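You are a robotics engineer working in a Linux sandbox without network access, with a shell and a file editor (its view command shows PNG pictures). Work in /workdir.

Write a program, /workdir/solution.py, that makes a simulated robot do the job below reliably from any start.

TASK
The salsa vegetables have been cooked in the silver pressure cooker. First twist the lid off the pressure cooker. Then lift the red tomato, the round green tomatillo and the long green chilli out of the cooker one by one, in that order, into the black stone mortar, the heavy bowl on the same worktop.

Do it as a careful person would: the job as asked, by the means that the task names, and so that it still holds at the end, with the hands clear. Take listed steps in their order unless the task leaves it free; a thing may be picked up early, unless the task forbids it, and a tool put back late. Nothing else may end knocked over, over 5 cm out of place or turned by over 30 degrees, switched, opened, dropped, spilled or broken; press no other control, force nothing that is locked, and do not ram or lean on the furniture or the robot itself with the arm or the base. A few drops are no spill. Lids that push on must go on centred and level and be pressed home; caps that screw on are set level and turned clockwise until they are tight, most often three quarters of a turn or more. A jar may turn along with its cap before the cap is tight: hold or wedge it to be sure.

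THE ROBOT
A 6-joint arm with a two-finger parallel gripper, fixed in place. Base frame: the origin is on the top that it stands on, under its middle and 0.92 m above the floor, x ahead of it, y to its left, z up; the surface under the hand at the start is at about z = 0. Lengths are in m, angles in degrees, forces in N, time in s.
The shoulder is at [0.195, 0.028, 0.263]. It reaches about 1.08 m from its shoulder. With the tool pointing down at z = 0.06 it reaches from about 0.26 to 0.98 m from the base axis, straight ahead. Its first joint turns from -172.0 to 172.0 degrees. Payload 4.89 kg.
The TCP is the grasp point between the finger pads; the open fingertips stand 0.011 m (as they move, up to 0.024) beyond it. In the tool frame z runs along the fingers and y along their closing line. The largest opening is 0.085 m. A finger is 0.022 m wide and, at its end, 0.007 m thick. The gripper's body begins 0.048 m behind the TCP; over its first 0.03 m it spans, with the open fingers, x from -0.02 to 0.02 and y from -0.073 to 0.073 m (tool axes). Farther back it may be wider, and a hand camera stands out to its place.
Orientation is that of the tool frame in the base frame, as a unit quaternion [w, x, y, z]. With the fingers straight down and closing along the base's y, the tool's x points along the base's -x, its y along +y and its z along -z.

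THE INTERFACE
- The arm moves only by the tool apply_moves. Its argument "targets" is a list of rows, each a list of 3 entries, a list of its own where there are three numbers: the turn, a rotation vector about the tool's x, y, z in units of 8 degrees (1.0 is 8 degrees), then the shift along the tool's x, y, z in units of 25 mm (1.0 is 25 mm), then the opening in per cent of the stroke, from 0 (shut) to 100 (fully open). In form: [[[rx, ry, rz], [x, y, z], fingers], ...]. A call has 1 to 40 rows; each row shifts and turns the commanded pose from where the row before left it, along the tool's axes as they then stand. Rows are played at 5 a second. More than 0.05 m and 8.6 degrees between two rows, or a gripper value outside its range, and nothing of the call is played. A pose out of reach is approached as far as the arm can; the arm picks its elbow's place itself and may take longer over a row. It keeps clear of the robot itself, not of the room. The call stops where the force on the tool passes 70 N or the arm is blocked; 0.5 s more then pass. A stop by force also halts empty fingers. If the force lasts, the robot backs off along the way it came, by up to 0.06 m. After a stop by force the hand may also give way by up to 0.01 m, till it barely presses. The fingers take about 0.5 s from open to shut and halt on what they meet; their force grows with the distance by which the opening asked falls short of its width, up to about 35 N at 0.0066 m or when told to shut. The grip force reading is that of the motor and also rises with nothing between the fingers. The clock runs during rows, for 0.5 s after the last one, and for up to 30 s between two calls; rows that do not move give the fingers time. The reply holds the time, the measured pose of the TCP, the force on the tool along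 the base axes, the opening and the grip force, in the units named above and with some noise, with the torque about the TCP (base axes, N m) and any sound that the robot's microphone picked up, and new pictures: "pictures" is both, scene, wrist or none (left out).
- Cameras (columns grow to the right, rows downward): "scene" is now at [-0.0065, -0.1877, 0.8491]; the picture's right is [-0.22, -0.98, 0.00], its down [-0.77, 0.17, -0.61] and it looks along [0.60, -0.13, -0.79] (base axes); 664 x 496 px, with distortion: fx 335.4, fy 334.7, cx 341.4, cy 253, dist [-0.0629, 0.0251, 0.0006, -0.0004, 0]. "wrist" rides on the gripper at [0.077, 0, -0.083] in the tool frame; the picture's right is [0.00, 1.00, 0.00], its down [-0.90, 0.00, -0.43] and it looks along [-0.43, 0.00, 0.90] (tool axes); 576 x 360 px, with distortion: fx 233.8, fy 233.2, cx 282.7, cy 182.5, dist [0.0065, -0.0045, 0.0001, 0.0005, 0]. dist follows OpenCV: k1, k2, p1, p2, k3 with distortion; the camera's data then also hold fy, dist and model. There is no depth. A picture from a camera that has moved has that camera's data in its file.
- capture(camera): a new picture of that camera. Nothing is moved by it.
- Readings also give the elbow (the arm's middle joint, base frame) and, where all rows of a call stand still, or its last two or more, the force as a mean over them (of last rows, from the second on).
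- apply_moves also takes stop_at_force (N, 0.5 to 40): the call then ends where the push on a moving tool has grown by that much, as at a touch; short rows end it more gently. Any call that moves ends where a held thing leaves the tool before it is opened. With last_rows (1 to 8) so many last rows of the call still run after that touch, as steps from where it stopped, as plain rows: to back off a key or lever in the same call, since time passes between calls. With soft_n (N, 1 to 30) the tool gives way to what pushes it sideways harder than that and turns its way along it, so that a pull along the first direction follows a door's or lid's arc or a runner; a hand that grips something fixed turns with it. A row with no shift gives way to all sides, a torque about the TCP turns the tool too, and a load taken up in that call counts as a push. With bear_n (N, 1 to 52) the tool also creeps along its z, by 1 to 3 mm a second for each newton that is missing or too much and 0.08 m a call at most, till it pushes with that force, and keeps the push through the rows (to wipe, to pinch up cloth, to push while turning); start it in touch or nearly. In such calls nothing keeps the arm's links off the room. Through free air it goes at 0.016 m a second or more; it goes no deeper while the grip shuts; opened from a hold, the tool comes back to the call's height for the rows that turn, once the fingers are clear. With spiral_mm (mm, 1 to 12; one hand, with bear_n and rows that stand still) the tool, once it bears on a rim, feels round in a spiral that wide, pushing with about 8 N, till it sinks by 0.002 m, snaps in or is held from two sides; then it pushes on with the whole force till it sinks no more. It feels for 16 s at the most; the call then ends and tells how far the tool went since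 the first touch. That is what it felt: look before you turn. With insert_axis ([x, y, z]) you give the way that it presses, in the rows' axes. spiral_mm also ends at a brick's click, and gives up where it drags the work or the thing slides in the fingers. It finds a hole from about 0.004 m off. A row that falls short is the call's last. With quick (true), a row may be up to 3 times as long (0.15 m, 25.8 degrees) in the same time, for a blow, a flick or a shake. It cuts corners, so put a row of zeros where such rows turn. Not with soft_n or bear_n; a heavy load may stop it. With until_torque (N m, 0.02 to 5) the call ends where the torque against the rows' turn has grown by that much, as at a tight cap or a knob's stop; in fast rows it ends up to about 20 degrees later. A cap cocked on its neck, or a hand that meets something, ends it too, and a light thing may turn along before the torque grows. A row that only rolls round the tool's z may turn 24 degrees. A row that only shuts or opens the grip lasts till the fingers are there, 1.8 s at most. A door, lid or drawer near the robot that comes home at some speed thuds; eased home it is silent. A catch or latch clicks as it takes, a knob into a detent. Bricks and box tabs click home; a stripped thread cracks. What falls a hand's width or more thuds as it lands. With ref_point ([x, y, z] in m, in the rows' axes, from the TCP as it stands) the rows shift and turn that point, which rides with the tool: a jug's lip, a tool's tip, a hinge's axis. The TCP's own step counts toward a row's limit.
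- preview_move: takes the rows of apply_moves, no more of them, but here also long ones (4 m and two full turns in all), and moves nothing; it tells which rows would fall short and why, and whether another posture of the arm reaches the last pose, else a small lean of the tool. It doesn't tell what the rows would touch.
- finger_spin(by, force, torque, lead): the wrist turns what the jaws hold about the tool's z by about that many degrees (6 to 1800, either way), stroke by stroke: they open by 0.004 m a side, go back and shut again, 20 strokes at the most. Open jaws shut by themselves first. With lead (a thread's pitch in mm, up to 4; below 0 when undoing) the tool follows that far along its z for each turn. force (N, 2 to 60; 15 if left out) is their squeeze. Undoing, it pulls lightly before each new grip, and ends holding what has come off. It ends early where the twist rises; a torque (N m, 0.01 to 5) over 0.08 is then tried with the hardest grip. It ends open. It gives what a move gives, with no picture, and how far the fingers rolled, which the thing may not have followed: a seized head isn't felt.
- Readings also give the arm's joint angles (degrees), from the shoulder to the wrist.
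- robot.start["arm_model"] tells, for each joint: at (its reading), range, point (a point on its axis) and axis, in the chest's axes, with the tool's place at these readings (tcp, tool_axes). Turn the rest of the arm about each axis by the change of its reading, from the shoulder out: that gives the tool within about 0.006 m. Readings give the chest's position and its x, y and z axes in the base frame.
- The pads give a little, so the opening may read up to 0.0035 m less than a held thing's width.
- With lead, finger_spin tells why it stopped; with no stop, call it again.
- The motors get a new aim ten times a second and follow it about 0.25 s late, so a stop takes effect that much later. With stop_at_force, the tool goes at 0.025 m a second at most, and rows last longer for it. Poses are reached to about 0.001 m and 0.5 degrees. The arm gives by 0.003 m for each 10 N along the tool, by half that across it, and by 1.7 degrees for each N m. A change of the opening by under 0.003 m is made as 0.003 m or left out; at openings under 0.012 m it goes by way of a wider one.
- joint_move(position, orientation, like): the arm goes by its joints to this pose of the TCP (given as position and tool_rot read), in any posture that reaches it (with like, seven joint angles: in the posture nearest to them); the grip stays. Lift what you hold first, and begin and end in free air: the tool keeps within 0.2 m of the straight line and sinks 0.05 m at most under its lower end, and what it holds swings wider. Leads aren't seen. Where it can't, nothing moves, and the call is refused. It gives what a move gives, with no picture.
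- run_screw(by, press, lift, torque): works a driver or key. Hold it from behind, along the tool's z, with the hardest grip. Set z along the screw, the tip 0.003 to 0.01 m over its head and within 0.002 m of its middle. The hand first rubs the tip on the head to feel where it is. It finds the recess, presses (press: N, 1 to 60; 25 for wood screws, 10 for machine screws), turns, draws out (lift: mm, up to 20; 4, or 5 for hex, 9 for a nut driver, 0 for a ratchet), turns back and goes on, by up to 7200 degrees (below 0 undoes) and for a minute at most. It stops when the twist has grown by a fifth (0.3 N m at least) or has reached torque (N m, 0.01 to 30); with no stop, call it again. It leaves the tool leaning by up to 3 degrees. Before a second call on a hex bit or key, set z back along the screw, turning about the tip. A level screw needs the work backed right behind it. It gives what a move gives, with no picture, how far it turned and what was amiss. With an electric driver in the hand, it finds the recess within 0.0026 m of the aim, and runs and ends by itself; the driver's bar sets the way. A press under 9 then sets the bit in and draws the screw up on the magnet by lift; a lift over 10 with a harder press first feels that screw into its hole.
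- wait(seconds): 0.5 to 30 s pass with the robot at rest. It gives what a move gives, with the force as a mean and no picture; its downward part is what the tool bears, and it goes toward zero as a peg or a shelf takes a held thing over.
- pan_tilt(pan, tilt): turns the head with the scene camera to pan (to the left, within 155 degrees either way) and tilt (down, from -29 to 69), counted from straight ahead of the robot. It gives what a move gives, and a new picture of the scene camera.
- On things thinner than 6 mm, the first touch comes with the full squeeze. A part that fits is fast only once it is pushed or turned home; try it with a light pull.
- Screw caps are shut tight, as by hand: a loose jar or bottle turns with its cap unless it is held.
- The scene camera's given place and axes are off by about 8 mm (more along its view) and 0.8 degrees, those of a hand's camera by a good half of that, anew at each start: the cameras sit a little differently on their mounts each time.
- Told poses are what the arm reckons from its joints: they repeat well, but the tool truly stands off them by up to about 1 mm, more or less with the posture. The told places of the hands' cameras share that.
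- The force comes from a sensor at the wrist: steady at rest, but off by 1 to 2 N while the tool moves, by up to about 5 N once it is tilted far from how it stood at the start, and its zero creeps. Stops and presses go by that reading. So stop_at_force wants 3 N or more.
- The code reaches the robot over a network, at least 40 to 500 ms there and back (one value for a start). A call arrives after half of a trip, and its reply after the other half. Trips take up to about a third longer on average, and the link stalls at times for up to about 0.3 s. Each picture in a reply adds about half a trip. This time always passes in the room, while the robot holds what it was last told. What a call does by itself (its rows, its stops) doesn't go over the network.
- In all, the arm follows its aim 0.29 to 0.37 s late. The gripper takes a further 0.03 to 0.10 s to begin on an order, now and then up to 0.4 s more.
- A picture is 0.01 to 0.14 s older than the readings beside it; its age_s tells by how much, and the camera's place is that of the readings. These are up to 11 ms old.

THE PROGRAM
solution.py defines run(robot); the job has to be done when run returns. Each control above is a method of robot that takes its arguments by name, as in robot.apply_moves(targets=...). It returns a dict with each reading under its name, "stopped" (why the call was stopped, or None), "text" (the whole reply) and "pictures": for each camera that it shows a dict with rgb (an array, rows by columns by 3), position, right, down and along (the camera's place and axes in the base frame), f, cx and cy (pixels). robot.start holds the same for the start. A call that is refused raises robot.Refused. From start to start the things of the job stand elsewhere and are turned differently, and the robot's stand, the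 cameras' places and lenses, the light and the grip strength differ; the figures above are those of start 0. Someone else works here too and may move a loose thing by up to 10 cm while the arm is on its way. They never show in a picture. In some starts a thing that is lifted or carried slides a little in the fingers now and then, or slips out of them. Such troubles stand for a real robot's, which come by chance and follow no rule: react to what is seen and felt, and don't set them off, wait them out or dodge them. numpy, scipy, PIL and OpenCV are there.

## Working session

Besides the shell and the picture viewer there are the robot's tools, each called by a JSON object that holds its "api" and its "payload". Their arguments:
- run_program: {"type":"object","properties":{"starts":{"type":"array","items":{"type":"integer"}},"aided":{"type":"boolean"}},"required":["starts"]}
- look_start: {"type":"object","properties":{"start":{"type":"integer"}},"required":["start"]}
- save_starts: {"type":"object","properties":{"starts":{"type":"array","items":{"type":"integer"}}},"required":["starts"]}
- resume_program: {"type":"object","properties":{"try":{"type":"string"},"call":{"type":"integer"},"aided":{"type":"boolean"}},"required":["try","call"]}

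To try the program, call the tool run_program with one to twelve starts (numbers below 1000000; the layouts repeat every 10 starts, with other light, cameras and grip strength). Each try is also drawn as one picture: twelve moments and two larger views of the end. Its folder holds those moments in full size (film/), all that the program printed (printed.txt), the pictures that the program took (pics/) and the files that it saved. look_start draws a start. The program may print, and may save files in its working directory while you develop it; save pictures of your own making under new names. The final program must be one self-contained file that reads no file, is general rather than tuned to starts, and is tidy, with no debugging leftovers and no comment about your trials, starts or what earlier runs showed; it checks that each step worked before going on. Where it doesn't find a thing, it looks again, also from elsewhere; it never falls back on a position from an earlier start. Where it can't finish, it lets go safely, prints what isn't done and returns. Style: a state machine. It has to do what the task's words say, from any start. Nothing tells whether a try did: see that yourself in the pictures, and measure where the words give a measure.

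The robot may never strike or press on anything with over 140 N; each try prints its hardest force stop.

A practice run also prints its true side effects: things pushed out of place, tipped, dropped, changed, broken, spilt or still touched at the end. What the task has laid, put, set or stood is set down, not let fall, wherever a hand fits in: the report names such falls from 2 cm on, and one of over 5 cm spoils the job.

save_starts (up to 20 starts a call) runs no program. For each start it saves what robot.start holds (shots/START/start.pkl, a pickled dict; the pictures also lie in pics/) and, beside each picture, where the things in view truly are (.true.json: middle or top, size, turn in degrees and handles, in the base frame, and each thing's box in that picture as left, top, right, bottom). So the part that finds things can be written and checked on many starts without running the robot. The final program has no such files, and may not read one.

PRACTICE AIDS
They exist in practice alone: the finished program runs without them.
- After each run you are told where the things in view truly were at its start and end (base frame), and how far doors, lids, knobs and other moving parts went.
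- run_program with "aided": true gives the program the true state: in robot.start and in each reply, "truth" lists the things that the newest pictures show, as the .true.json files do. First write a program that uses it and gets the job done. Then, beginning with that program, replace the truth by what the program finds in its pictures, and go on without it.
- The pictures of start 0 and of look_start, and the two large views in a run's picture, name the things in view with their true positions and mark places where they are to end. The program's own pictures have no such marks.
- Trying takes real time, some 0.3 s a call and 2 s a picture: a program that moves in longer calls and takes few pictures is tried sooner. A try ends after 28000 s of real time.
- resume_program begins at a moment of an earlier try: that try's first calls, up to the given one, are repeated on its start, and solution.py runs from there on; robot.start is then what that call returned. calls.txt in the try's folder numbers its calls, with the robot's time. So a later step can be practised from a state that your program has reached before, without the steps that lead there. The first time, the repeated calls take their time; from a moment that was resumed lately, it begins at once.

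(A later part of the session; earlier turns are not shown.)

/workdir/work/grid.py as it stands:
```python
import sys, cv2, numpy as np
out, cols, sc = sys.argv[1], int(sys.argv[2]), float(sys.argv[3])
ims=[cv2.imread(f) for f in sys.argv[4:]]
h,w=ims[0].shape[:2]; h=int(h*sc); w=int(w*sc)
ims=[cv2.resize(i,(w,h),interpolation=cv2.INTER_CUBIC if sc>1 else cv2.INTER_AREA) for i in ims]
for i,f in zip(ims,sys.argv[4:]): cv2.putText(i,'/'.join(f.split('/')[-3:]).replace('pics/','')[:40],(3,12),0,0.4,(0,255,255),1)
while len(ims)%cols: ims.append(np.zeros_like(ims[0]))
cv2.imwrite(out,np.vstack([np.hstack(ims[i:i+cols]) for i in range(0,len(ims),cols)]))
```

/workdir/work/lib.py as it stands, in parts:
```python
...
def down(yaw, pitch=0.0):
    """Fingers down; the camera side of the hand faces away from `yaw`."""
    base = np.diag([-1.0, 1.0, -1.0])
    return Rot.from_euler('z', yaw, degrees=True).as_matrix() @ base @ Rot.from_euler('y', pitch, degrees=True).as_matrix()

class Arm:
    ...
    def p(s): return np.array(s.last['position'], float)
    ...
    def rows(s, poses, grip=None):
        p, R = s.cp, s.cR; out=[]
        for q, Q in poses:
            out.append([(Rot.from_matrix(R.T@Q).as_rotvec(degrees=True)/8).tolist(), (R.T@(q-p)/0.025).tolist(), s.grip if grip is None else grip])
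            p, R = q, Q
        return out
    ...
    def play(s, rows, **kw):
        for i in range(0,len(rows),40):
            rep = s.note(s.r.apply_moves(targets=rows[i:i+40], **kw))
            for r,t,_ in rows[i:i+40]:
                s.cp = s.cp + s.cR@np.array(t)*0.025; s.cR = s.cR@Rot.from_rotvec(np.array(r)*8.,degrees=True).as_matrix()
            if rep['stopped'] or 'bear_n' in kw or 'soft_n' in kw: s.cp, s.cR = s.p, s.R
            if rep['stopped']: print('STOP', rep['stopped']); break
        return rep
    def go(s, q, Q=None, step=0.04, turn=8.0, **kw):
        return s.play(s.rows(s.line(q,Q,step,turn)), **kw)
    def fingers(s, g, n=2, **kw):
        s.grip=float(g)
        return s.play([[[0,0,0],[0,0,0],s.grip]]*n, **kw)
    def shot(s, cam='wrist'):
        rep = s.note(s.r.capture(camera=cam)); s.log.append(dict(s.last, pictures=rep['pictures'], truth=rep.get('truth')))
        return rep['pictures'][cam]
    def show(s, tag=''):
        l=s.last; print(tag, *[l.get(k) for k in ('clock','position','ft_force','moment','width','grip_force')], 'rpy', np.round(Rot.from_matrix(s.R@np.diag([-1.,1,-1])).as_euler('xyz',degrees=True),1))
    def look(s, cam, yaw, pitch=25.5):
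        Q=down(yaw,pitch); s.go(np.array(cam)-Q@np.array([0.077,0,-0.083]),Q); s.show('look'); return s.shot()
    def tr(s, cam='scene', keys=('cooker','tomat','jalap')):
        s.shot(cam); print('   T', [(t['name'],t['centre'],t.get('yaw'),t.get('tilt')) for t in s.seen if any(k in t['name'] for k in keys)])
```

```bash
cd /workdir; cat $(ls -d runs/* | tail -1)/printed.txt | sed "s/'//g" | head -14
```

```text
 5.4 [0.6066, -0.4934, 0.1684] [0.0, -0.2, -0.2] [0.07, 0.01, 0.03] 0.0512 0.0 rpy [  0.1   0.1 -45. ]
 7.3 [0.6067, -0.4934, 0.1686] [1.3, -1.4, -0.3] [0.26, 0.35, 0.02] 0.0275 40.6 rpy [  0.1   0.  -45. ]
   T [(pressure cooker, [0.569, -0.456, 0.075], 45.0, 0), (pressure cooker lid, [0.565, -0.452, 0.178], 45.0, 0)]
-3 9.3 [0.6019, -0.498, 0.1685] [4.2, 0.1, 1.4] [0.53, 0.51, 0.25] 0.0275 40.8 rpy [  0.    0.  -47.5]
-6 10.8 [0.597, -0.5021, 0.1686] [2.4, 1.0, 0.3] [0.14, 0.16, 0.43] 0.0275 40.8 rpy [  0.    0.  -50.1]
-9 12.1 [0.5913, -0.5064, 0.1683] [0.5, 1.6, 1.2] [-0.08, -0.03, 0.44] 0.0275 40.8 rpy [  0.    0.  -53.3]
-12 13.4 [0.586, -0.5103, 0.1685] [2.8, -0.2, 1.8] [0.34, 0.69, 0.34] 0.0275 40.8 rpy [  0.    0.  -56.2]
-15 14.7 [0.5799, -0.5138, 0.1683] [1.1, -0.4, -0.6] [-0.46, -0.69, 0.4] 0.028 40.8 rpy [  0.1  -0.1 -59.3]
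   T [(pressure cooker, [0.553, -0.469, 0.075], 31.0, 0), (pressure cooker lid, [0.55, -0.464, 0.178], 31.0, 0)]
 18.0 [0.6056, -0.4944, 0.1685] [-1.1, -3.1, -0.4] [0.08, 0.01, -0.35] 0.0275 40.2 rpy [  0.    0.3 -45.5]
   T [(pressure cooker, [0.569, -0.456, 0.075], 44.0, 0), (pressure cooker lid, [0.565, -0.453, 0.178], 44.0, 0)]
press 20.1 [0.6059, -0.4942, 0.1684] [-2.7, -0.4, 4.4] [0.1, -0.33, -0.25] 0.0275 40.4 rpy [  0.    0.3 -45.4]
press 21.8 [0.606, -0.4943, 0.1684] [-3.7, 0.9, 11.8] [0.33, 0.07, -0.3] 0.0275 41.0 rpy [  0.    0.3 -45.4]
press 23.5 [0.606, -0.4943, 0.1684] [-4.4, 2.3, 15.7] [0.31, 0.07, -0.25] 0.0275 40.9 rpy [  0.    0.3 -45.3]
```

```bash
cd /workdir; cat > work/e3.py <<'E'
def run(robot):
    a=Arm(robot)
    t=a.truth['pressure cooker lid']['centre']
    c=np.array([t[0]-0.049,t[1]+0.049,0]); r=0.165
    def at(ang,z,phi,back=0,r=r):
        Q=down(ang)@Rot.from_euler('x',phi,degrees=True).as_matrix()
        return c+[r*np.cos(np.radians(ang)),r*np.sin(np.radians(ang)),z]-Q[:,2]*back, Q
    a.go([a.p[0],a.p[1],0.40])
    print(at(-45,0.148,40)[1][:,2])
    a.go(*at(-45,0.148,40,0.12)); a.show()
    a.go(*at(-45,0.146,40),step=0.01,stop_at_force=8); a.show()
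    a.tr(); a.shot()
    for g in (70,65,60,55,50,45,40,35,30):
        a.fingers(g,3); a.show(g); a.tr()
    a.shot()
    a.fingers(100,3)
    a.go(*at(-45,0.148,40,0.12),step=0.02); a.show()
    a.look(c+[0.05,-0.05,0.42],-45)
    a.tr()
E
cat work/lib.py work/e3.py > solution.py; python3 -c "
import sys; sys.path.insert(0,'work')
from lib import *
print((down(-45)@Rot.from_euler('x',40,degrees=True).as_matrix())[:,2])"
```

```text
[-0.45451948 -0.45451948 -0.76604444]
```

{"api": "run_program", "payload": {"starts": [4], "aided": true}}

```text
start 4: the program ran to its end; ended at 44 s after 29 calls; force stops 0; side effects: none; picture: runs/007_start4/film.png
truly, at the start (base frame, m): pressure cooker middle [0.569, -0.456, 0.075], turned 45.0 degrees; lava stone mortar middle [0.828, 0.152, 0.05], turned 47.0 degrees; pressure cooker lid middle [0.565, -0.452, 0.178], turned 45.0 degrees
truly, at the end (base frame, m): pressure cooker middle [0.56, -0.464, 0.075], turned 40.0 degrees; lava stone mortar middle [0.828, 0.152, 0.05], turned 47.0 degrees; pressure cooker lid middle [0.565, -0.45, 0.178], turned 51.0 degrees; paper towel roll middle [0.945, -0.363, 0.143], turned 45.0 degrees; steel bowl middle [0.972, -0.565, 0.082], turned 45.0 degrees
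0), ('pressure cooker lid', [0.565, -0.452, 0.178], 45.0, 0)]
70 11.9 [0.633, -0.5191, 0.1468] [-1.7, 1.0, -1.8] [-0.18, -0.03, 0.15] 0.06 0.0 rpy [-40.1  -0.1 -45. ]
   T [('pressure cooker', [0.569, -0.456, 0.075], 45.0, 0), ('pressure cooker lid', [0.565, -0.452, 0.178], 45.0, 0)]
65 14.1 [0.6328, -0.5194, 0.1473] [-3.4, 0.3, 1.1] [-0.06, -0.14, 0.17] 0.0587 11.8 rpy [-39.6  -0.2 -44.9]
   T [('pressure cooker', [0.569, -0.456, 0.075], 45.0, 0), ('pressure cooker lid', [0.565, -0.452, 0.178], 45.0, 0)]
60 16.6 [0.6337, -0.5185, 0.1463] [-0.2, 2.8, -3.2] [-0.09, -0.24, 0.17] 0.054 8.0 rpy [-39.7   0.  -44.9]
   T [('pressure cooker', [0.568, -0.457, 0.075], 45.0, 0), ('pressure cooker lid', [0.567, -0.45, 0.178], 47.0, 0)]
55 23.3 [0.6339, -0.5183, 0.1454] [-1.1, 3.1, -3.8] [0.08, -0.57, 0.16] 0.0525 14.5 rpy [-39.   0. -45.]
   T [('pressure cooker', [0.567, -0.457, 0.075], 44.0, 0), ('pressure cooker lid', [0.567, -0.45, 0.178], 48.0, 0)]
50 25.4 [0.6332, -0.5192, 0.1451] [-0.9, 1.9, -8.7] [-0.18, -0.14, 0.18] 0.0445 7.0 rpy [-39.7  -0.2 -45.1]
   T [('pressure cooker', [0.565, -0.46, 0.075], 43.0, 0), ('pressure cooker lid', [0.566, -0.45, 0.178], 49.0, 0)]
45 29.0 [0.6328, -0.5192, 0.1452] [-3.6, 2.9, -6.7] [0.0, -0.38, 0.14] 0.0425 25.9 rpy [-39.3  -0.4 -44.9]
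   T [('pressure cooker', [0.564, -0.46, 0.075], 43.0, 0), ('pressure cooker lid', [0.566, -0.45, 0.179], 50.0, 0)]
STOP stopped in row 2: the held thing left the tool; the commanded pose is now the measured one
40 30.6 [0.6331, -0.5199, 0.1501] [-3.3, 1.2, 0.0] [-0.13, -0.15, 0.14] 0.0333 3.1 rpy [-39.7  -0.1 -45. ]
   T [('pressure cooker', [0.561, -0.463, 0.075], 41.0, 0), ('pressure cooker lid', [0.566, -0.45, 0.178], 51.0, 0)]
35 32.6 [0.6332, -0.5197, 0.1493] [-1.0, 3.2, -1.8] [0.49, -0.55, 0.23] 0.0333 21.0 rpy [-38.4   0.  -44.6]
   T [('pressure cooker', [0.561, -0.463, 0.075], 41.0, 0), ('pressure cooker lid', [0.566, -0.45, 0.178], 51.0, 0)]
30 34.7 [0.6328, -0.5202, 0.149] [-2.9, -0.7, -2.2] [0.1, -0.57, 0.49] 0.0333 35.1 rpy [-38.1  -0.2 -44.1]
   T [('pressure cooker', [0.56, -0.464, 0.075], 41.0, 0), ('pressure cooker lid', [0.565, -0.45, 0.178], 51.0, 0)]
 40.9 [0.6872, -0.465, 0.2379] [-1.7, 0.6, -2.3] [-0.19, -0.02, 0.12] 0.0853 0.0 rpy [-39.8  -0.1 -45. ]
look 43.0 [0.5898, -0.477, 0.3102] [0.4, 0.2, -1.0] [-0.01, 0.14, 0.01] 0.0853 0.0 rpy [  0.1  25.2 -44.8]
   T [('pressure cooker', [0.56, -0.464, 0.075], 40.0, 0), ('pressure cooker lid', [0.565, -0.45, 0.178], 51.0, 0)]
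```

```bash
cd /workdir; d=$(ls -d runs/* | tail -1); cat $d/printed.txt | sed "s/'//g; s/pressure //g" | head -16; python3 work/grid.py work/g.png 2 1.2 $(ls $d/pics/*wrist.png | tail -3) $(ls $d/pics/*scene.png | tail -2 | head -1)
```

```text
[-0.45451948 -0.45451948 -0.76604444]
 3.7 [0.6868, -0.4644, 0.2402] [-2.3, 1.1, -1.6] [-0.21, -0.13, 0.21] 0.0853 0.1 rpy [-40.2  -0.1 -45.1]
 9.4 [0.6329, -0.5193, 0.1468] [-1.6, 0.9, -1.9] [-0.17, -0.03, 0.16] 0.0853 0.0 rpy [-40.1  -0.1 -45. ]
   T [(cooker, [0.569, -0.456, 0.075], 45.0, 0), (cooker lid, [0.565, -0.452, 0.178], 45.0, 0)]
70 11.9 [0.633, -0.5191, 0.1468] [-1.7, 1.0, -1.8] [-0.18, -0.03, 0.15] 0.06 0.0 rpy [-40.1  -0.1 -45. ]
   T [(cooker, [0.569, -0.456, 0.075], 45.0, 0), (cooker lid, [0.565, -0.452, 0.178], 45.0, 0)]
65 14.1 [0.6328, -0.5194, 0.1473] [-3.4, 0.3, 1.1] [-0.06, -0.14, 0.17] 0.0587 11.8 rpy [-39.6  -0.2 -44.9]
   T [(cooker, [0.569, -0.456, 0.075], 45.0, 0), (cooker lid, [0.565, -0.452, 0.178], 45.0, 0)]
60 16.6 [0.6337, -0.5185, 0.1463] [-0.2, 2.8, -3.2] [-0.09, -0.24, 0.17] 0.054 8.0 rpy [-39.7   0.  -44.9]
   T [(cooker, [0.568, -0.457, 0.075], 45.0, 0), (cooker lid, [0.567, -0.45, 0.178], 47.0, 0)]
55 23.3 [0.6339, -0.5183, 0.1454] [-1.1, 3.1, -3.8] [0.08, -0.57, 0.16] 0.0525 14.5 rpy [-39.   0. -45.]
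   T [(cooker, [0.567, -0.457, 0.075], 44.0, 0), (cooker lid, [0.567, -0.45, 0.178], 48.0, 0)]
50 25.4 [0.6332, -0.5192, 0.1451] [-0.9, 1.9, -8.7] [-0.18, -0.14, 0.18] 0.0445 7.0 rpy [-39.7  -0.2 -45.1]
   T [(cooker, [0.565, -0.46, 0.075], 43.0, 0), (cooker lid, [0.566, -0.45, 0.178], 49.0, 0)]
45 29.0 [0.6328, -0.5192, 0.1452] [-3.6, 2.9, -6.7] [0.0, -0.38, 0.14] 0.0425 25.9 rpy [-39.3  -0.4 -44.9]
   T [(cooker, [0.564, -0.46, 0.075], 43.0, 0), (cooker lid, [0.566, -0.45, 0.179], 50.0, 0)]
```

View /workdir/work/g.png

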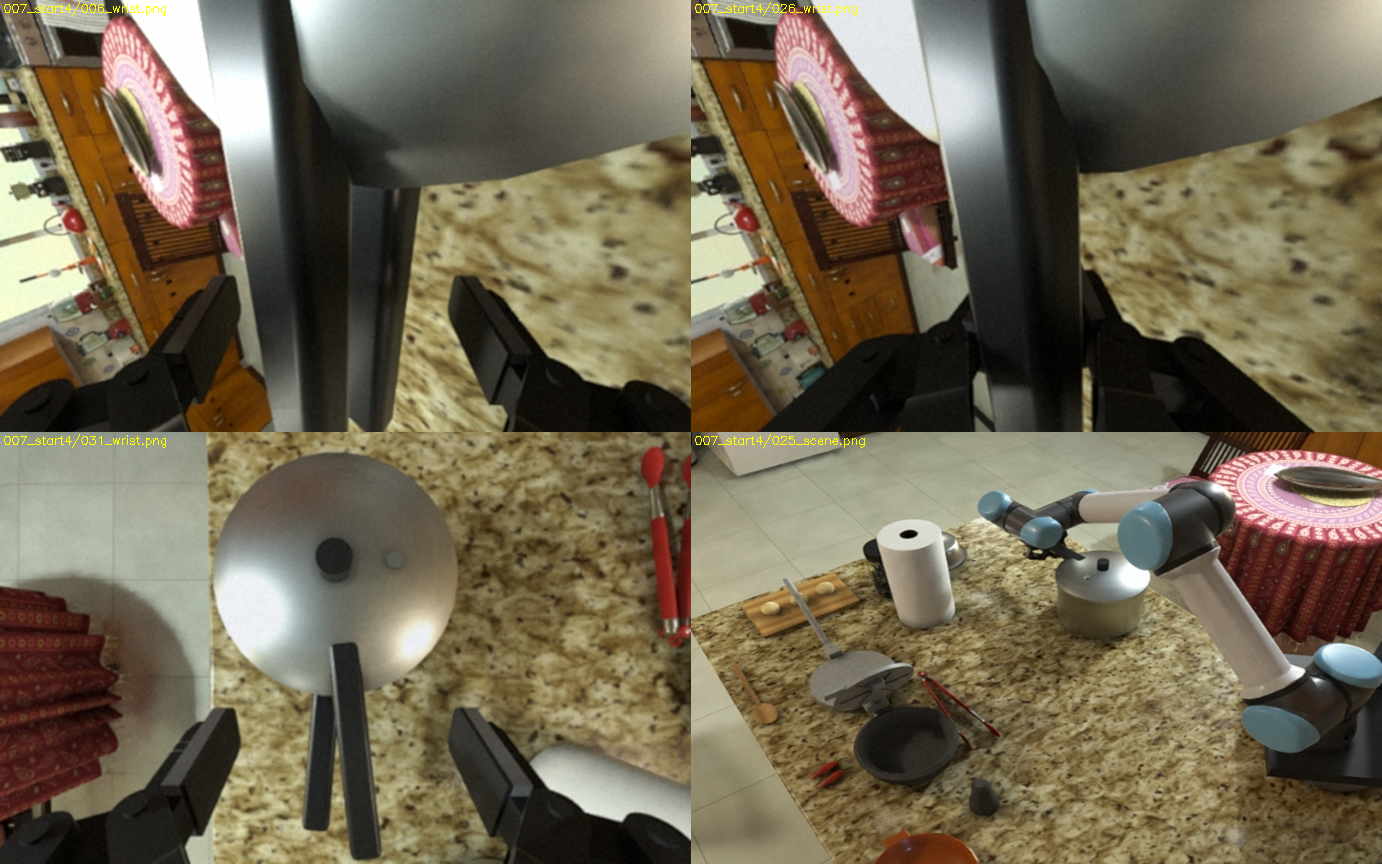

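```bash
cd /workdir; cat > work/e4.py <<'E'
def run(robot):
    a=Arm(robot)
    t=[0.565,-0.450]; a0=-39.
    c=np.array([t[0]-0.0695*np.cos(np.radians(a0)),t[1]-0.0695*np.sin(np.radians(a0)),0]); r=0.128; z=0.170
    def at(ang,z=z): return c+[r*np.cos(np.radians(ang)),r*np.sin(np.radians(ang)),z], down(ang)
    a.grip=60.
    a.go(*at(a0,0.24))
    a.go(*at(a0),step=0.02); a.show()
    a.fingers(0,4); a.show()
    a.tr()
    for k in range(1,9):
        a.go(*at(a0+4*k),turn=2); a.show(4*k)
        if k%2==0: a.tr()
E
cat work/lib.py work/e4.py > solution.py
```

```text
(no output)
```

{"api": "resume_program", "payload": {"try": "007_start4", "call": 27, "aided": true}}

```text
start 4: the program ran to its end; ended at 62 s after 16 calls; force stops 0; side effects: pressure cooker/cap is still touched; picture: runs/008_start4/film.png
truly, at the start (base frame, m): pressure cooker middle [0.569, -0.456, 0.075], turned 45.0 degrees; lava stone mortar middle [0.828, 0.152, 0.05], turned 47.0 degrees; pressure cooker lid middle [0.565, -0.452, 0.178], turned 45.0 degrees
truly, at the end (base frame, m): pressure cooker middle [0.583, -0.428, 0.075], turned 71.0 degrees; lava stone mortar middle [0.828, 0.152, 0.05], turned 47.0 degrees; pressure cooker lid middle [0.581, -0.413, 0.178], turned 82.0 degrees; paper towel roll middle [0.945, -0.363, 0.143], turned 45.0 degrees; steel bowl middle [0.972, -0.565, 0.082], turned 45.0 degrees; steel bowl middle [0.972, -0.565, 0.027], turned 45.0 degrees; lid middle [1.059, -0.448, 0.161], turned 45.0 degrees; bean jar middle [1.059, -0.448, 0.084], turned 45.0 degrees; tongs middle [0.777, -0.02, 0.015], turned 135.0 degrees
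 46.4 [0.609, -0.4871, 0.1693] [-0.4, -0.5, 0.0] [0.07, -0.03, 0.01] 0.0512 0.0 rpy [ -0.2   0.4 -39.2]
 48.5 [0.6094, -0.487, 0.1696] [-0.2, -0.3, 2.6] [0.61, 0.54, 0.04] 0.0275 40.7 rpy [ -0.2   0.4 -39.2]
   T [('pressure cooker', [0.559, -0.465, 0.075], 40.0, 0), ('pressure cooker lid', [0.565, -0.451, 0.178], 51.0, 0)]
4 50.4 [0.6143, -0.4805, 0.1693] [-0.5, -3.2, 1.7] [0.61, 0.41, -0.18] 0.0275 40.9 rpy [  0.    0.3 -35.7]
8 51.7 [0.6193, -0.4728, 0.1694] [-0.8, -4.0, 0.0] [0.3, 0.03, -0.28] 0.0275 41.1 rpy [ -0.1   0.2 -31.7]
   T [('pressure cooker', [0.567, -0.457, 0.075], 47.0, 0), ('pressure cooker lid', [0.571, -0.443, 0.178], 58.0, 0)]
12 53.4 [0.6241, -0.4649, 0.1694] [-2.1, -2.6, -0.5] [-0.07, -0.6, -0.19] 0.028 40.6 rpy [ -0.1   0.2 -27.7]
16 54.8 [0.6277, -0.4573, 0.1695] [-0.5, -4.0, -0.5] [0.1, -0.28, -0.29] 0.028 41.6 rpy [ -0.    0.2 -23.7]
   T [('pressure cooker', [0.573, -0.448, 0.075], 55.0, 0), ('pressure cooker lid', [0.575, -0.434, 0.178], 66.0, 0)]
20 56.5 [0.631, -0.4481, 0.1695] [0.0, -2.7, 0.0] [0.17, 0.14, -0.29] 0.028 40.7 rpy [ -0.2   0.2 -19.8]
24 57.8 [0.6339, -0.4395, 0.1696] [0.2, -3.0, -0.3] [0.24, 0.06, -0.49] 0.028 41.0 rpy [ -0.1   0.2 -15.9]
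   T [('pressure cooker', [0.579, -0.438, 0.075], 63.0, 0), ('pressure cooker lid', [0.579, -0.424, 0.178], 74.0, 0)]
28 59.8 [0.6357, -0.431, 0.1694] [1.0, -3.9, 0.9] [0.07, 0.18, -0.37] 0.028 40.6 rpy [ -0.1   0.1 -11.9]
32 61.1 [0.637, -0.4215, 0.1693] [-0.5, -2.1, 2.8] [0.68, 0.54, -0.18] 0.028 41.4 rpy [-0.1  0.1 -7.6]
   T [('pressure cooker', [0.583, -0.428, 0.075], 71.0, 0), ('pressure cooker lid', [0.581, -0.413, 0.178], 82.0, 0)]
```

```bash
cd /workdir; cat > work/e5.py <<'E'
def run(robot):
    a=Arm(robot)
    t=a.truth['pressure cooker lid']['centre']
    c=np.array([t[0]-0.049,t[1]+0.049,0]); r=0.08; a0=-45
    def at(ang,z): return c+[r*np.cos(np.radians(ang)),r*np.sin(np.radians(ang)),z], down(ang)
    a.grip=42.
    a.go(*at(a0,0.24))
    a.go(*at(a0,0.2),step=0.02); a.show()
    a.go(*at(a0,0.17),step=0.003,stop_at_force=5); a.show()
    a.fingers(0,4); a.show()
    a.play([[[0,0,0],[0,0,0],0]]*8,bear_n=45); a.show()
    a.tr()
    for k in range(1,13):
        z=a.cp[2]
        a.play(a.rows([at(a0+5*k-4+j,z) for j in range(5)]),bear_n=45); a.show(5*k)
        F=np.array(a.last['ft_force']); print('   Tz', a.last['moment'][2]+np.cross(a.p-c,F)[2])
        if a.last['stopped']: break
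        if k%2==0: a.tr()
E
cat work/lib.py work/e5.py > solution.py
```

```text
(no output)
```

{"api": "run_program", "payload": {"starts": [4], "aided": true}}

```text
start 4: the program ran to its end; ended at 36 s after 24 calls; force stops 0; side effects: pressure cooker was pushed out of place; pressure cooker/cap is still touched; picture: runs/009_start4/film.png
truly, at the start (base frame, m): pressure cooker middle [0.569, -0.456, 0.075], turned 45.0 degrees; lava stone mortar middle [0.828, 0.152, 0.05], turned 47.0 degrees; pressure cooker lid middle [0.565, -0.452, 0.178], turned 45.0 degrees
truly, at the end (base frame, m): pressure cooker middle [0.588, -0.395, 0.075], turned 61.0 degrees; lava stone mortar middle [0.828, 0.152, 0.05], turned 47.0 degrees; pressure cooker lid middle [0.585, -0.391, 0.178], turned 62.0 degrees; paper towel roll middle [0.945, -0.363, 0.143], turned 45.0 degrees; steel bowl middle [0.972, -0.565, 0.082], turned 45.0 degrees; tongs middle [0.777, -0.02, 0.015], turned 135.0 degrees
28, -0.4601, 0.2005] [-6.6, 6.4, 43.8] [0.42, 0.33, -0.02] 0.0 31.1 rpy [ -0.1  -0.3 -45. ]
   T [('pressure cooker', [0.569, -0.456, 0.075], 45.0, 0), ('pressure cooker lid', [0.565, -0.452, 0.178], 45.0, 0)]
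5 12.7 [0.5736, -0.4598, 0.2005] [-14.6, -4.3, 44.2] [0.07, 0.39, -0.21] 0.0 31.1 rpy [ -0.7  -0.1 -40.5]
   Tz -1.2869599999999999
10 14.6 [0.5822, -0.4535, 0.2003] [-13.4, -19.6, 43.2] [-0.14, 0.53, 0.15] 0.0 31.0 rpy [ -0.9  -0.5 -34.7]
   Tz -1.8242200000000028
   T [('pressure cooker', [0.576, -0.453, 0.075], 48.0, 0), ('pressure cooker lid', [0.573, -0.448, 0.178], 49.0, 0)]
15 16.9 [0.5873, -0.4433, 0.2005] [-8.0, -20.7, 43.1] [-0.32, 0.32, -0.03] 0.0 31.0 rpy [  0.3  -0.3 -30.1]
   Tz -1.828310000000003
20 18.8 [0.5892, -0.4356, 0.2003] [-3.4, -18.0, 45.0] [-0.25, 0.2, -0.11] 0.0 30.9 rpy [ -0.1  -0.1 -25.1]
   Tz -1.5384400000000007
   T [('pressure cooker', [0.582, -0.437, 0.075], 51.0, 0), ('pressure cooker lid', [0.579, -0.433, 0.178], 52.0, 0)]
25 21.1 [0.5913, -0.4315, 0.2004] [-5.6, -20.7, 42.4] [-0.34, 0.16, -0.13] 0.0 30.5 rpy [ -0.2  -0.2 -20. ]
   Tz -1.8483100000000028
30 23.0 [0.5947, -0.4219, 0.2005] [-1.7, -15.6, 44.8] [-0.28, 0.21, -0.19] 0.0 30.8 rpy [  0.5  -0.2 -15.1]
   Tz -1.4498500000000014
   T [('pressure cooker', [0.587, -0.426, 0.075], 54.0, 0), ('pressure cooker lid', [0.584, -0.421, 0.178], 56.0, 0)]
35 25.3 [0.5952, -0.418, 0.2006] [1.4, -19.7, 44.0] [-0.37, 0.01, -0.13] 0.0 31.1 rpy [ -0.6  -0.  -10. ]
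   Tz -1.6692400000000012
40 27.2 [0.5956, -0.4111, 0.2005] [0.3, -22.8, 44.9] [-0.33, 0.17, -0.07] 0.0 30.7 rpy [ 0.  -0.2 -4.8]
   Tz -1.8824500000000028
   T [('pressure cooker', [0.588, -0.418, 0.075], 56.0, 0), ('pressure cooker lid', [0.585, -0.413, 0.178], 57.0, 0)]
45 29.6 [0.5967, -0.4008, 0.2003] [2.4, -18.5, 42.2] [-0.39, -0.03, -0.13] 0.0 30.5 rpy [ 0.5 -0.1 -0.1]
   Tz -1.628230000000002
50 31.5 [0.5964, -0.3959, 0.2005] [4.5, -17.9, 44.5] [-0.28, 0.05, -0.15] 0.0 31.1 rpy [-0.1 -0.2  5. ]
   Tz -1.6211100000000025
   T [('pressure cooker', [0.589, -0.405, 0.075], 59.0, 0), ('pressure cooker lid', [0.586, -0.401, 0.178], 60.0, 0)]
55 33.8 [0.5953, -0.389, 0.2005] [6.5, -16.4, 44.4] [-0.38, -0.03, -0.11] 0.0 30.9 rpy [-0.  -0.1  9.9]
   Tz -1.5015200000000026
60 35.7 [0.5943, -0.3839, 0.2003] [8.7, -22.1, 43.6] [-0.47, -0.18, -0.1] 0.0 30.7 rpy [-0.3  0.2 14.9]
   Tz -1.9966000000000035
   T [('pressure cooker', [0.588, -0.395, 0.075], 61.0, 0), ('pressure cooker lid', [0.585, -0.391, 0.178], 62.0, 0)]
```

```bash
cd /workdir; d=$(ls -d runs/* | tail -1); cat $d/printed.txt | sed "s/'//g; s/pressure //g" | head -18
```

```text
 3.6 [0.5721, -0.4601, 0.2007] [0.1, -0.4, 0.0] [0.07, 0.04, 0.0] 0.036 0.1 rpy [ -0.   -0.3 -45. ]
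STOP stopped in row 4: the force on the tool changed by as much as was asked; the commanded pose now lies on the rows line, as far along as the tool got
 5.1 [0.5723, -0.4598, 0.1978] [0.0, -0.7, 0.9] [0.1, -0.03, 0.03] 0.036 0.0 rpy [ -0.   -0.3 -45. ]
 7.8 [0.5727, -0.4601, 0.2007] [-0.6, 0.4, 7.2] [0.13, 0.06, -0.02] 0.0 30.2 rpy [ -0.   -0.3 -45. ]
 10.3 [0.5728, -0.4601, 0.2005] [-6.6, 6.4, 43.8] [0.42, 0.33, -0.02] 0.0 31.1 rpy [ -0.1  -0.3 -45. ]
   T [(cooker, [0.569, -0.456, 0.075], 45.0, 0), (cooker lid, [0.565, -0.452, 0.178], 45.0, 0)]
5 12.7 [0.5736, -0.4598, 0.2005] [-14.6, -4.3, 44.2] [0.07, 0.39, -0.21] 0.0 31.1 rpy [ -0.7  -0.1 -40.5]
   Tz -1.2869599999999999
10 14.6 [0.5822, -0.4535, 0.2003] [-13.4, -19.6, 43.2] [-0.14, 0.53, 0.15] 0.0 31.0 rpy [ -0.9  -0.5 -34.7]
   Tz -1.8242200000000028
   T [(cooker, [0.576, -0.453, 0.075], 48.0, 0), (cooker lid, [0.573, -0.448, 0.178], 49.0, 0)]
15 16.9 [0.5873, -0.4433, 0.2005] [-8.0, -20.7, 43.1] [-0.32, 0.32, -0.03] 0.0 31.0 rpy [  0.3  -0.3 -30.1]
   Tz -1.828310000000003
20 18.8 [0.5892, -0.4356, 0.2003] [-3.4, -18.0, 45.0] [-0.25, 0.2, -0.11] 0.0 30.9 rpy [ -0.1  -0.1 -25.1]
   Tz -1.5384400000000007
   T [(cooker, [0.582, -0.437, 0.075], 51.0, 0), (cooker lid, [0.579, -0.433, 0.178], 52.0, 0)]
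25 21.1 [0.5913, -0.4315, 0.2004] [-5.6, -20.7, 42.4] [-0.34, 0.16, -0.13] 0.0 30.5 rpy [ -0.2  -0.2 -20. ]
   Tz -1.8483100000000028
```

```bash
cd /workdir; cat > work/e6.py <<'E'
def run(robot):
    a=Arm(robot)
    c=np.array([0.511,-0.4063,0]); mid=-44.5
    def at(ang,z,phi,back,r):
        Q=down(ang)@Rot.from_euler('x',phi,degrees=True).as_matrix()
        return c+[r*np.cos(np.radians(ang)),r*np.sin(np.radians(ang)),z]-Q[:,2]*back, Q
    a.grip=0.
    a.go(*at(mid,0.148,-35,0.12,0.228)); a.show()
    a.go(*at(mid,0.148,-35,0.04,0.228),step=0.02); a.show(); a.shot()
    a.go(*at(mid,0.148,-35,0.005,0.228),step=0.005,stop_at_force=8); a.show(); a.shot()
    a.tr()
    for k in range(1,11):
        a.grip=10.*k
        a.play(a.rows([at(mid,0.148,-35+1.5*k,0.005-0.001*k,0.228)]*3)); a.show(a.grip)
        if k%2==0: a.tr()
    a.shot()
    a.fingers(70,3)
    a.go(*at(mid,0.148,-20,0.12,0.228),step=0.02); a.show()
    a.look(c+[0.05,-0.05,0.42],-45)
    a.tr()
E
cat work/lib.py work/e6.py > solution.py
```

```text
(no output)
```

{"api": "resume_program", "payload": {"try": "007_start4", "call": 27, "aided": true}}

```text
start 4: the program ran to its end; ended at 77 s after 27 calls; force stops 0; side effects: none; picture: runs/010_start4/film.png
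truly, at the start (base frame, m): pressure cooker middle [0.569, -0.456, 0.075], turned 45.0 degrees; lava stone mortar middle [0.828, 0.152, 0.05], turned 47.0 degrees; pressure cooker lid middle [0.565, -0.452, 0.178], turned 45.0 degrees
truly, at the end (base frame, m): pressure cooker middle [0.563, -0.464, 0.075], turned 47.0 degrees; lava stone mortar middle [0.828, 0.152, 0.05], turned 47.0 degrees; pressure cooker lid middle [0.572, -0.441, 0.179], turned 66.0 degrees; paper towel roll middle [0.945, -0.363, 0.143], turned 45.0 degrees
.17, 0.13] 0.0 33.2 rpy [ 35.    0.5 -44.6]
 47.1 [0.6564, -0.5831, 0.1797] [1.3, -0.9, 1.7] [0.03, 0.21, 0.16] 0.0 33.2 rpy [ 35.    0.5 -44.6]
STOP stopped in row 8: the force on the tool changed by as much as was asked; the commanded pose now lies on the row's line, as far along as the tool got
 50.0 [0.6672, -0.5723, 0.1591] [2.0, -0.1, 2.4] [0.03, 0.17, 0.17] 0.0 32.8 rpy [ 35.    0.4 -44.6]
   T [('pressure cooker', [0.56, -0.465, 0.075], 41.0, 0), ('pressure cooker lid', [0.565, -0.451, 0.178], 52.0, 0)]
10.0 52.3 [0.6705, -0.5699, 0.1576] [-0.7, -4.2, 13.9] [0.05, 0.19, 0.2] 0.0092 0.9 rpy [ 33.3  -0.6 -44.6]
20.0 53.9 [0.6712, -0.568, 0.1528] [-1.4, -3.0, 6.7] [0.05, 0.19, 0.17] 0.0192 0.1 rpy [ 31.7   0.  -44.5]
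   T [('pressure cooker', [0.56, -0.466, 0.075], 44.0, 0), ('pressure cooker lid', [0.565, -0.451, 0.178], 56.0, 0)]
30.0 55.7 [0.6721, -0.5674, 0.1512] [0.5, -0.7, 5.0] [0.06, 0.15, 0.13] 0.0272 0.0 rpy [ 30.4  -0.3 -44.7]
40.0 57.2 [0.6721, -0.5675, 0.1507] [-0.8, -2.6, 4.9] [0.09, 0.16, 0.17] 0.0365 0.0 rpy [ 28.6  -0.3 -44.6]
   T [('pressure cooker', [0.56, -0.466, 0.075], 44.0, 0), ('pressure cooker lid', [0.567, -0.45, 0.178], 57.0, 0)]
50.0 59.2 [0.6725, -0.5668, 0.1495] [-0.6, -2.9, 6.0] [0.12, 0.14, 0.18] 0.0445 0.2 rpy [ 27.3  -0.2 -44.5]
60.0 60.8 [0.673, -0.5663, 0.1487] [-0.2, -1.0, 5.9] [0.03, 0.11, 0.1] 0.0535 0.1 rpy [ 25.9  -0.5 -44.4]
   T [('pressure cooker', [0.561, -0.466, 0.075], 44.0, 0), ('pressure cooker lid', [0.568, -0.447, 0.178], 60.0, 0)]
70.0 62.7 [0.6735, -0.5661, 0.1472] [1.6, -4.1, 5.0] [0.04, 0.12, 0.1] 0.0625 0.1 rpy [ 24.1  -0.3 -44.5]
80.0 64.2 [0.6734, -0.5659, 0.1462] [-2.0, -1.2, 4.2] [0.16, 0.12, 0.1] 0.0707 0.0 rpy [ 22.9  -0.1 -44.5]
   T [('pressure cooker', [0.561, -0.465, 0.075], 45.0, 0), ('pressure cooker lid', [0.57, -0.445, 0.179], 62.0, 0)]
90.0 66.1 [0.6737, -0.5658, 0.1447] [-2.1, -1.7, 4.9] [0.12, 0.15, 0.09] 0.0793 0.7 rpy [ 21.3  -0.2 -44.7]
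100.0 67.6 [0.6749, -0.5647, 0.148] [1.8, 0.4, 12.4] [0.11, 0.26, 0.02] 0.0825 0.0 rpy [ 19.7  -0.1 -44.7]
   T [('pressure cooker', [0.561, -0.465, 0.075], 45.0, 0), ('pressure cooker lid', [0.571, -0.443, 0.179], 64.0, 0)]
 73.7 [0.6439, -0.5945, 0.2609] [0.9, -0.6, 0.7] [0.07, 0.11, 0.07] 0.06 0.0 rpy [ 19.8  -0.2 -44.7]
look 75.8 [0.5847, -0.4793, 0.3117] [0.7, -0.1, -1.4] [0.09, 0.16, 0.04] 0.06 0.0 rpy [ -0.3  25.3 -45.1]
   T [('pressure cooker', [0.563, -0.464, 0.075], 47.0, 0), ('pressure cooker lid', [0.572, -0.441, 0.179], 66.0, 0)]
```

```bash
cd /workdir; d=$(ls -d runs/* | tail -1); cat $d/printed.txt | sed "s/'//g; s/pressure //g" | head -8; python3 work/grid.py work/g.png 2 1.0 $(ls $d/pics/*wrist.png | tail -4)
```

```text
 45.1 [0.6239, -0.6159, 0.2455] [1.2, -0.6, 1.1] [0.02, 0.17, 0.13] 0.0 33.2 rpy [ 35.    0.5 -44.6]
 47.1 [0.6564, -0.5831, 0.1797] [1.3, -0.9, 1.7] [0.03, 0.21, 0.16] 0.0 33.2 rpy [ 35.    0.5 -44.6]
STOP stopped in row 8: the force on the tool changed by as much as was asked; the commanded pose now lies on the rows line, as far along as the tool got
 50.0 [0.6672, -0.5723, 0.1591] [2.0, -0.1, 2.4] [0.03, 0.17, 0.17] 0.0 32.8 rpy [ 35.    0.4 -44.6]
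   T [(cooker, [0.56, -0.465, 0.075], 41.0, 0), (cooker lid, [0.565, -0.451, 0.178], 52.0, 0)]
10.0 52.3 [0.6705, -0.5699, 0.1576] [-0.7, -4.2, 13.9] [0.05, 0.19, 0.2] 0.0092 0.9 rpy [ 33.3  -0.6 -44.6]
20.0 53.9 [0.6712, -0.568, 0.1528] [-1.4, -3.0, 6.7] [0.05, 0.19, 0.17] 0.0192 0.1 rpy [ 31.7   0.  -44.5]
   T [(cooker, [0.56, -0.466, 0.075], 44.0, 0), (cooker lid, [0.565, -0.451, 0.178], 56.0, 0)]
```

View /workdir/work/g.png

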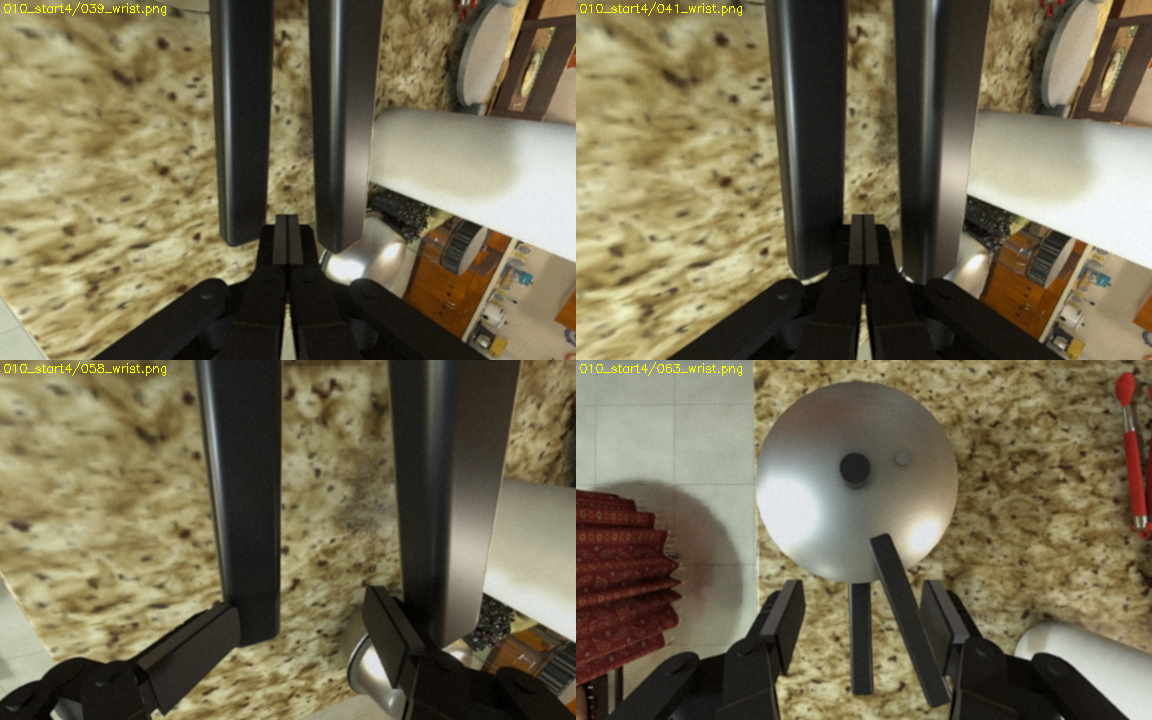

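```bash
cd /workdir; cat > work/e7.py <<'E'
def run(robot):
    a=Arm(robot)
    c=np.array([0.5085,-0.4127,0]); mid=-33.5; r=0.185
    tip=c+[r*np.cos(np.radians(mid)),r*np.sin(np.radians(mid)),0.124]
    t=np.array([-np.sin(np.radians(mid)),np.cos(np.radians(mid)),0])
    def at(phi,back=0,shift=0):
        Q=down(mid+90,phi)
        return tip+t*shift-Q[:,2]*(back+0.024), Q
    a.grip=0.
    a.go(*at(0,0.12)); a.show()
    a.go(*at(0,0.06),step=0.02); a.show(); a.shot()
    a.go(*at(0),step=0.005,stop_at_force=8); a.show(); a.shot()
    a.tr()
    for k in range(1,11):
        a.go(*at(4*k,0,-0.002*k),turn=1.5,stop_at_force=20); a.show(4*k)
        if a.last['stopped']: break
        if k%2==0: a.tr()
    a.shot()
    a.go(*at(15,0,-0.005),turn=4)
    a.go(*at(15,0.12,-0.005),step=0.02); a.show()
    a.look(c+[0.05,-0.05,0.42],-45)
    a.tr()
E
cat work/lib.py work/e7.py > solution.py; tail -3 runs/010_start4/calls.txt
```

```text
52 75.8 s apply_moves
53 76.0 s capture
54 76.3 s capture
```

{"api": "resume_program", "payload": {"try": "010_start4", "call": 54, "aided": true}}

```text
start 4: the program ran to its end; ended at 113 s after 27 calls; force stops 0; side effects: none; picture: runs/011_start4/film.png
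truly, at the start (base frame, m): pressure cooker middle [0.569, -0.456, 0.075], turned 45.0 degrees; lava stone mortar middle [0.828, 0.152, 0.05], turned 47.0 degrees; pressure cooker lid middle [0.565, -0.452, 0.178], turned 45.0 degrees
truly, at the end (base frame, m): pressure cooker middle [0.564, -0.465, 0.075], turned 50.0 degrees; lava stone mortar middle [0.828, 0.152, 0.05], turned 47.0 degrees; pressure cooker lid middle [0.572, -0.441, 0.179], turned 70.0 degrees; paper towel roll middle [0.945, -0.363, 0.143], turned 45.0 degrees
 80.0 [0.6628, -0.5148, 0.268] [0.0, -0.1, -0.4] [0.0, 0.01, 0.04] 0.0 33.2 rpy [-0.1 -0.1 56.5]
 81.7 [0.6629, -0.5148, 0.2081] [0.2, -0.7, -0.4] [0.09, 0.05, 0.03] 0.0 33.2 rpy [-0.1 -0.1 56.4]
STOP stopped in row 13: the force on the tool changed by as much as was asked; the commanded pose now lies on the row's line, as far along as the tool got
 85.5 [0.6629, -0.5144, 0.1567] [-0.3, -0.3, 1.1] [0.04, -0.01, 0.02] 0.0 33.5 rpy [ 0.  -0.2 56.4]
   T [('pressure cooker', [0.563, -0.464, 0.075], 47.0, 0), ('pressure cooker lid', [0.572, -0.441, 0.179], 66.0, 0)]
4 87.9 [0.6625, -0.5162, 0.1572] [-2.4, 1.0, 16.7] [0.41, 0.14, 0.05] 0.0 33.1 rpy [ 0.3  3.9 56.5]
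8 89.4 [0.6625, -0.517, 0.1578] [-3.0, -0.7, 18.7] [0.51, 0.14, 0.09] 0.0 33.2 rpy [ 0.4  7.7 56.8]
   T [('pressure cooker', [0.563, -0.464, 0.075], 47.0, 0), ('pressure cooker lid', [0.573, -0.442, 0.179], 66.0, 0)]
12 91.3 [0.6626, -0.517, 0.1588] [-2.0, -0.7, 20.2] [0.72, -0.02, 0.22] 0.0 33.3 rpy [ 0.1 11.  56.7]
16 92.8 [0.662, -0.518, 0.1601] [-1.9, -1.0, 22.1] [0.61, 0.17, 0.1] 0.0 33.4 rpy [ 0.3 15.5 56.9]
   T [('pressure cooker', [0.563, -0.464, 0.075], 47.0, 0), ('pressure cooker lid', [0.573, -0.441, 0.179], 66.0, 0)]
20 94.7 [0.6624, -0.5185, 0.1609] [-2.3, -3.6, 24.9] [0.76, 0.15, 0.24] 0.0 32.5 rpy [ 0.3 19.4 57.1]
24 96.2 [0.6626, -0.5196, 0.162] [-1.2, -3.5, 27.1] [0.82, 0.16, 0.24] 0.0 32.8 rpy [ 0.4 23.3 56.8]
   T [('pressure cooker', [0.564, -0.465, 0.075], 47.0, 1), ('pressure cooker lid', [0.574, -0.442, 0.179], 67.0, 1)]
28 98.2 [0.6625, -0.5199, 0.1632] [0.0, -4.5, 30.8] [0.89, 0.21, 0.23] 0.0 32.7 rpy [ 0.2 27.  57. ]
32 99.7 [0.6634, -0.5208, 0.1641] [0.6, -4.7, 33.9] [0.94, 0.18, 0.22] 0.0 33.0 rpy [ 0.8 30.9 57.2]
   T [('pressure cooker', [0.565, -0.466, 0.076], 48.0, 1), ('pressure cooker lid', [0.575, -0.443, 0.179], 68.0, 1)]
36 101.8 [0.6635, -0.5212, 0.1654] [1.5, -6.2, 37.7] [1.14, 0.2, 0.29] 0.0 32.5 rpy [ 0.6 34.9 57. ]
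40 103.3 [0.6638, -0.5217, 0.1667] [3.1, -6.5, 42.7] [1.24, 0.19, 0.28] 0.0 32.5 rpy [ 0.7 38.8 57.2]
   T [('pressure cooker', [0.565, -0.466, 0.076], 49.0, 2), ('pressure cooker lid', [0.576, -0.443, 0.179], 68.0, 2)]
 108.5 [0.6799, -0.4882, 0.263] [-0.8, 0.1, -0.9] [-0.06, -0.06, 0.02] 0.0 32.8 rpy [-0.2 15.2 56.6]
look 112.1 [0.5821, -0.487, 0.3117] [0.6, 0.3, -1.6] [0.02, 0.18, 0.05] 0.0 33.1 rpy [  0.4  25.5 -44.7]
   T [('pressure cooker', [0.564, -0.465, 0.075], 50.0, 0), ('pressure cooker lid', [0.572, -0.441, 0.179], 70.0, 0)]
```

```bash
cd /workdir; d=$(ls -d runs/* | tail -1); cat $d/printed.txt | sed "s/'//g; s/pressure //g" | head -6; python3 work/grid.py work/g.png 2 0.9 $(ls $d/pics/*wrist.png | tail -3) $(ls $d/pics/*scene.png | tail -2 | head -1)
```

```text
 80.0 [0.6628, -0.5148, 0.268] [0.0, -0.1, -0.4] [0.0, 0.01, 0.04] 0.0 33.2 rpy [-0.1 -0.1 56.5]
 81.7 [0.6629, -0.5148, 0.2081] [0.2, -0.7, -0.4] [0.09, 0.05, 0.03] 0.0 33.2 rpy [-0.1 -0.1 56.4]
STOP stopped in row 13: the force on the tool changed by as much as was asked; the commanded pose now lies on the rows line, as far along as the tool got
 85.5 [0.6629, -0.5144, 0.1567] [-0.3, -0.3, 1.1] [0.04, -0.01, 0.02] 0.0 33.5 rpy [ 0.  -0.2 56.4]
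   T [(cooker, [0.563, -0.464, 0.075], 47.0, 0), (cooker lid, [0.572, -0.441, 0.179], 66.0, 0)]
4 87.9 [0.6625, -0.5162, 0.1572] [-2.4, 1.0, 16.7] [0.41, 0.14, 0.05] 0.0 33.1 rpy [ 0.3  3.9 56.5]
```

View /workdir/work/g.png

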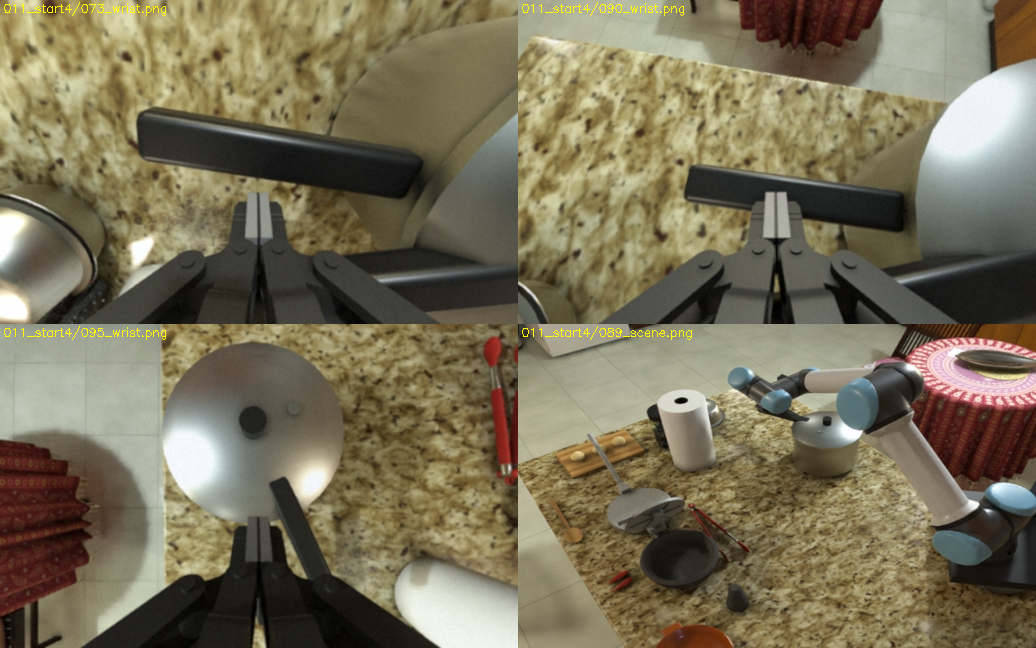

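```bash
cd /workdir; cat > work/e8.py <<'E'
def run(robot):
    a=Arm(robot)
    c=np.array([0.5067,-0.4172,0])
    a.grip=0.
    for r in (0.035,0.06,0.085,0.11):
        p=c+r*np.array([-0.94,0.34,0])
        a.go(p+[0,0,0.24],down(70)); a.go(p+[0,0,0.208]); a.go(p+[0,0,0.17],step=0.002,stop_at_force=4); a.show(r)
        a.go(p+[0,0,0.24])
    a.go(c+[0,0,0.26],down(-60)); a.fingers(100)
    a.go(c+[0,0,0.2]); a.go(c+[0,0,0.17],step=0.002,stop_at_force=4); a.show()
    a.play([[[0,0,0],[0,0,0],100]]*8,bear_n=50); a.show()
    a.tr()
    for k in range(1,11):
        a.play([[[0,0,-1/8],[0,0,0],100]]*5,bear_n=50); a.show(5*k)
        if a.last['stopped']: break
        if k%2==0: a.tr()
    a.shot()
E
cat work/lib.py work/e8.py > solution.py; tail -1 runs/011_start4/calls.txt
```

```text
81 112.7 s capture
```

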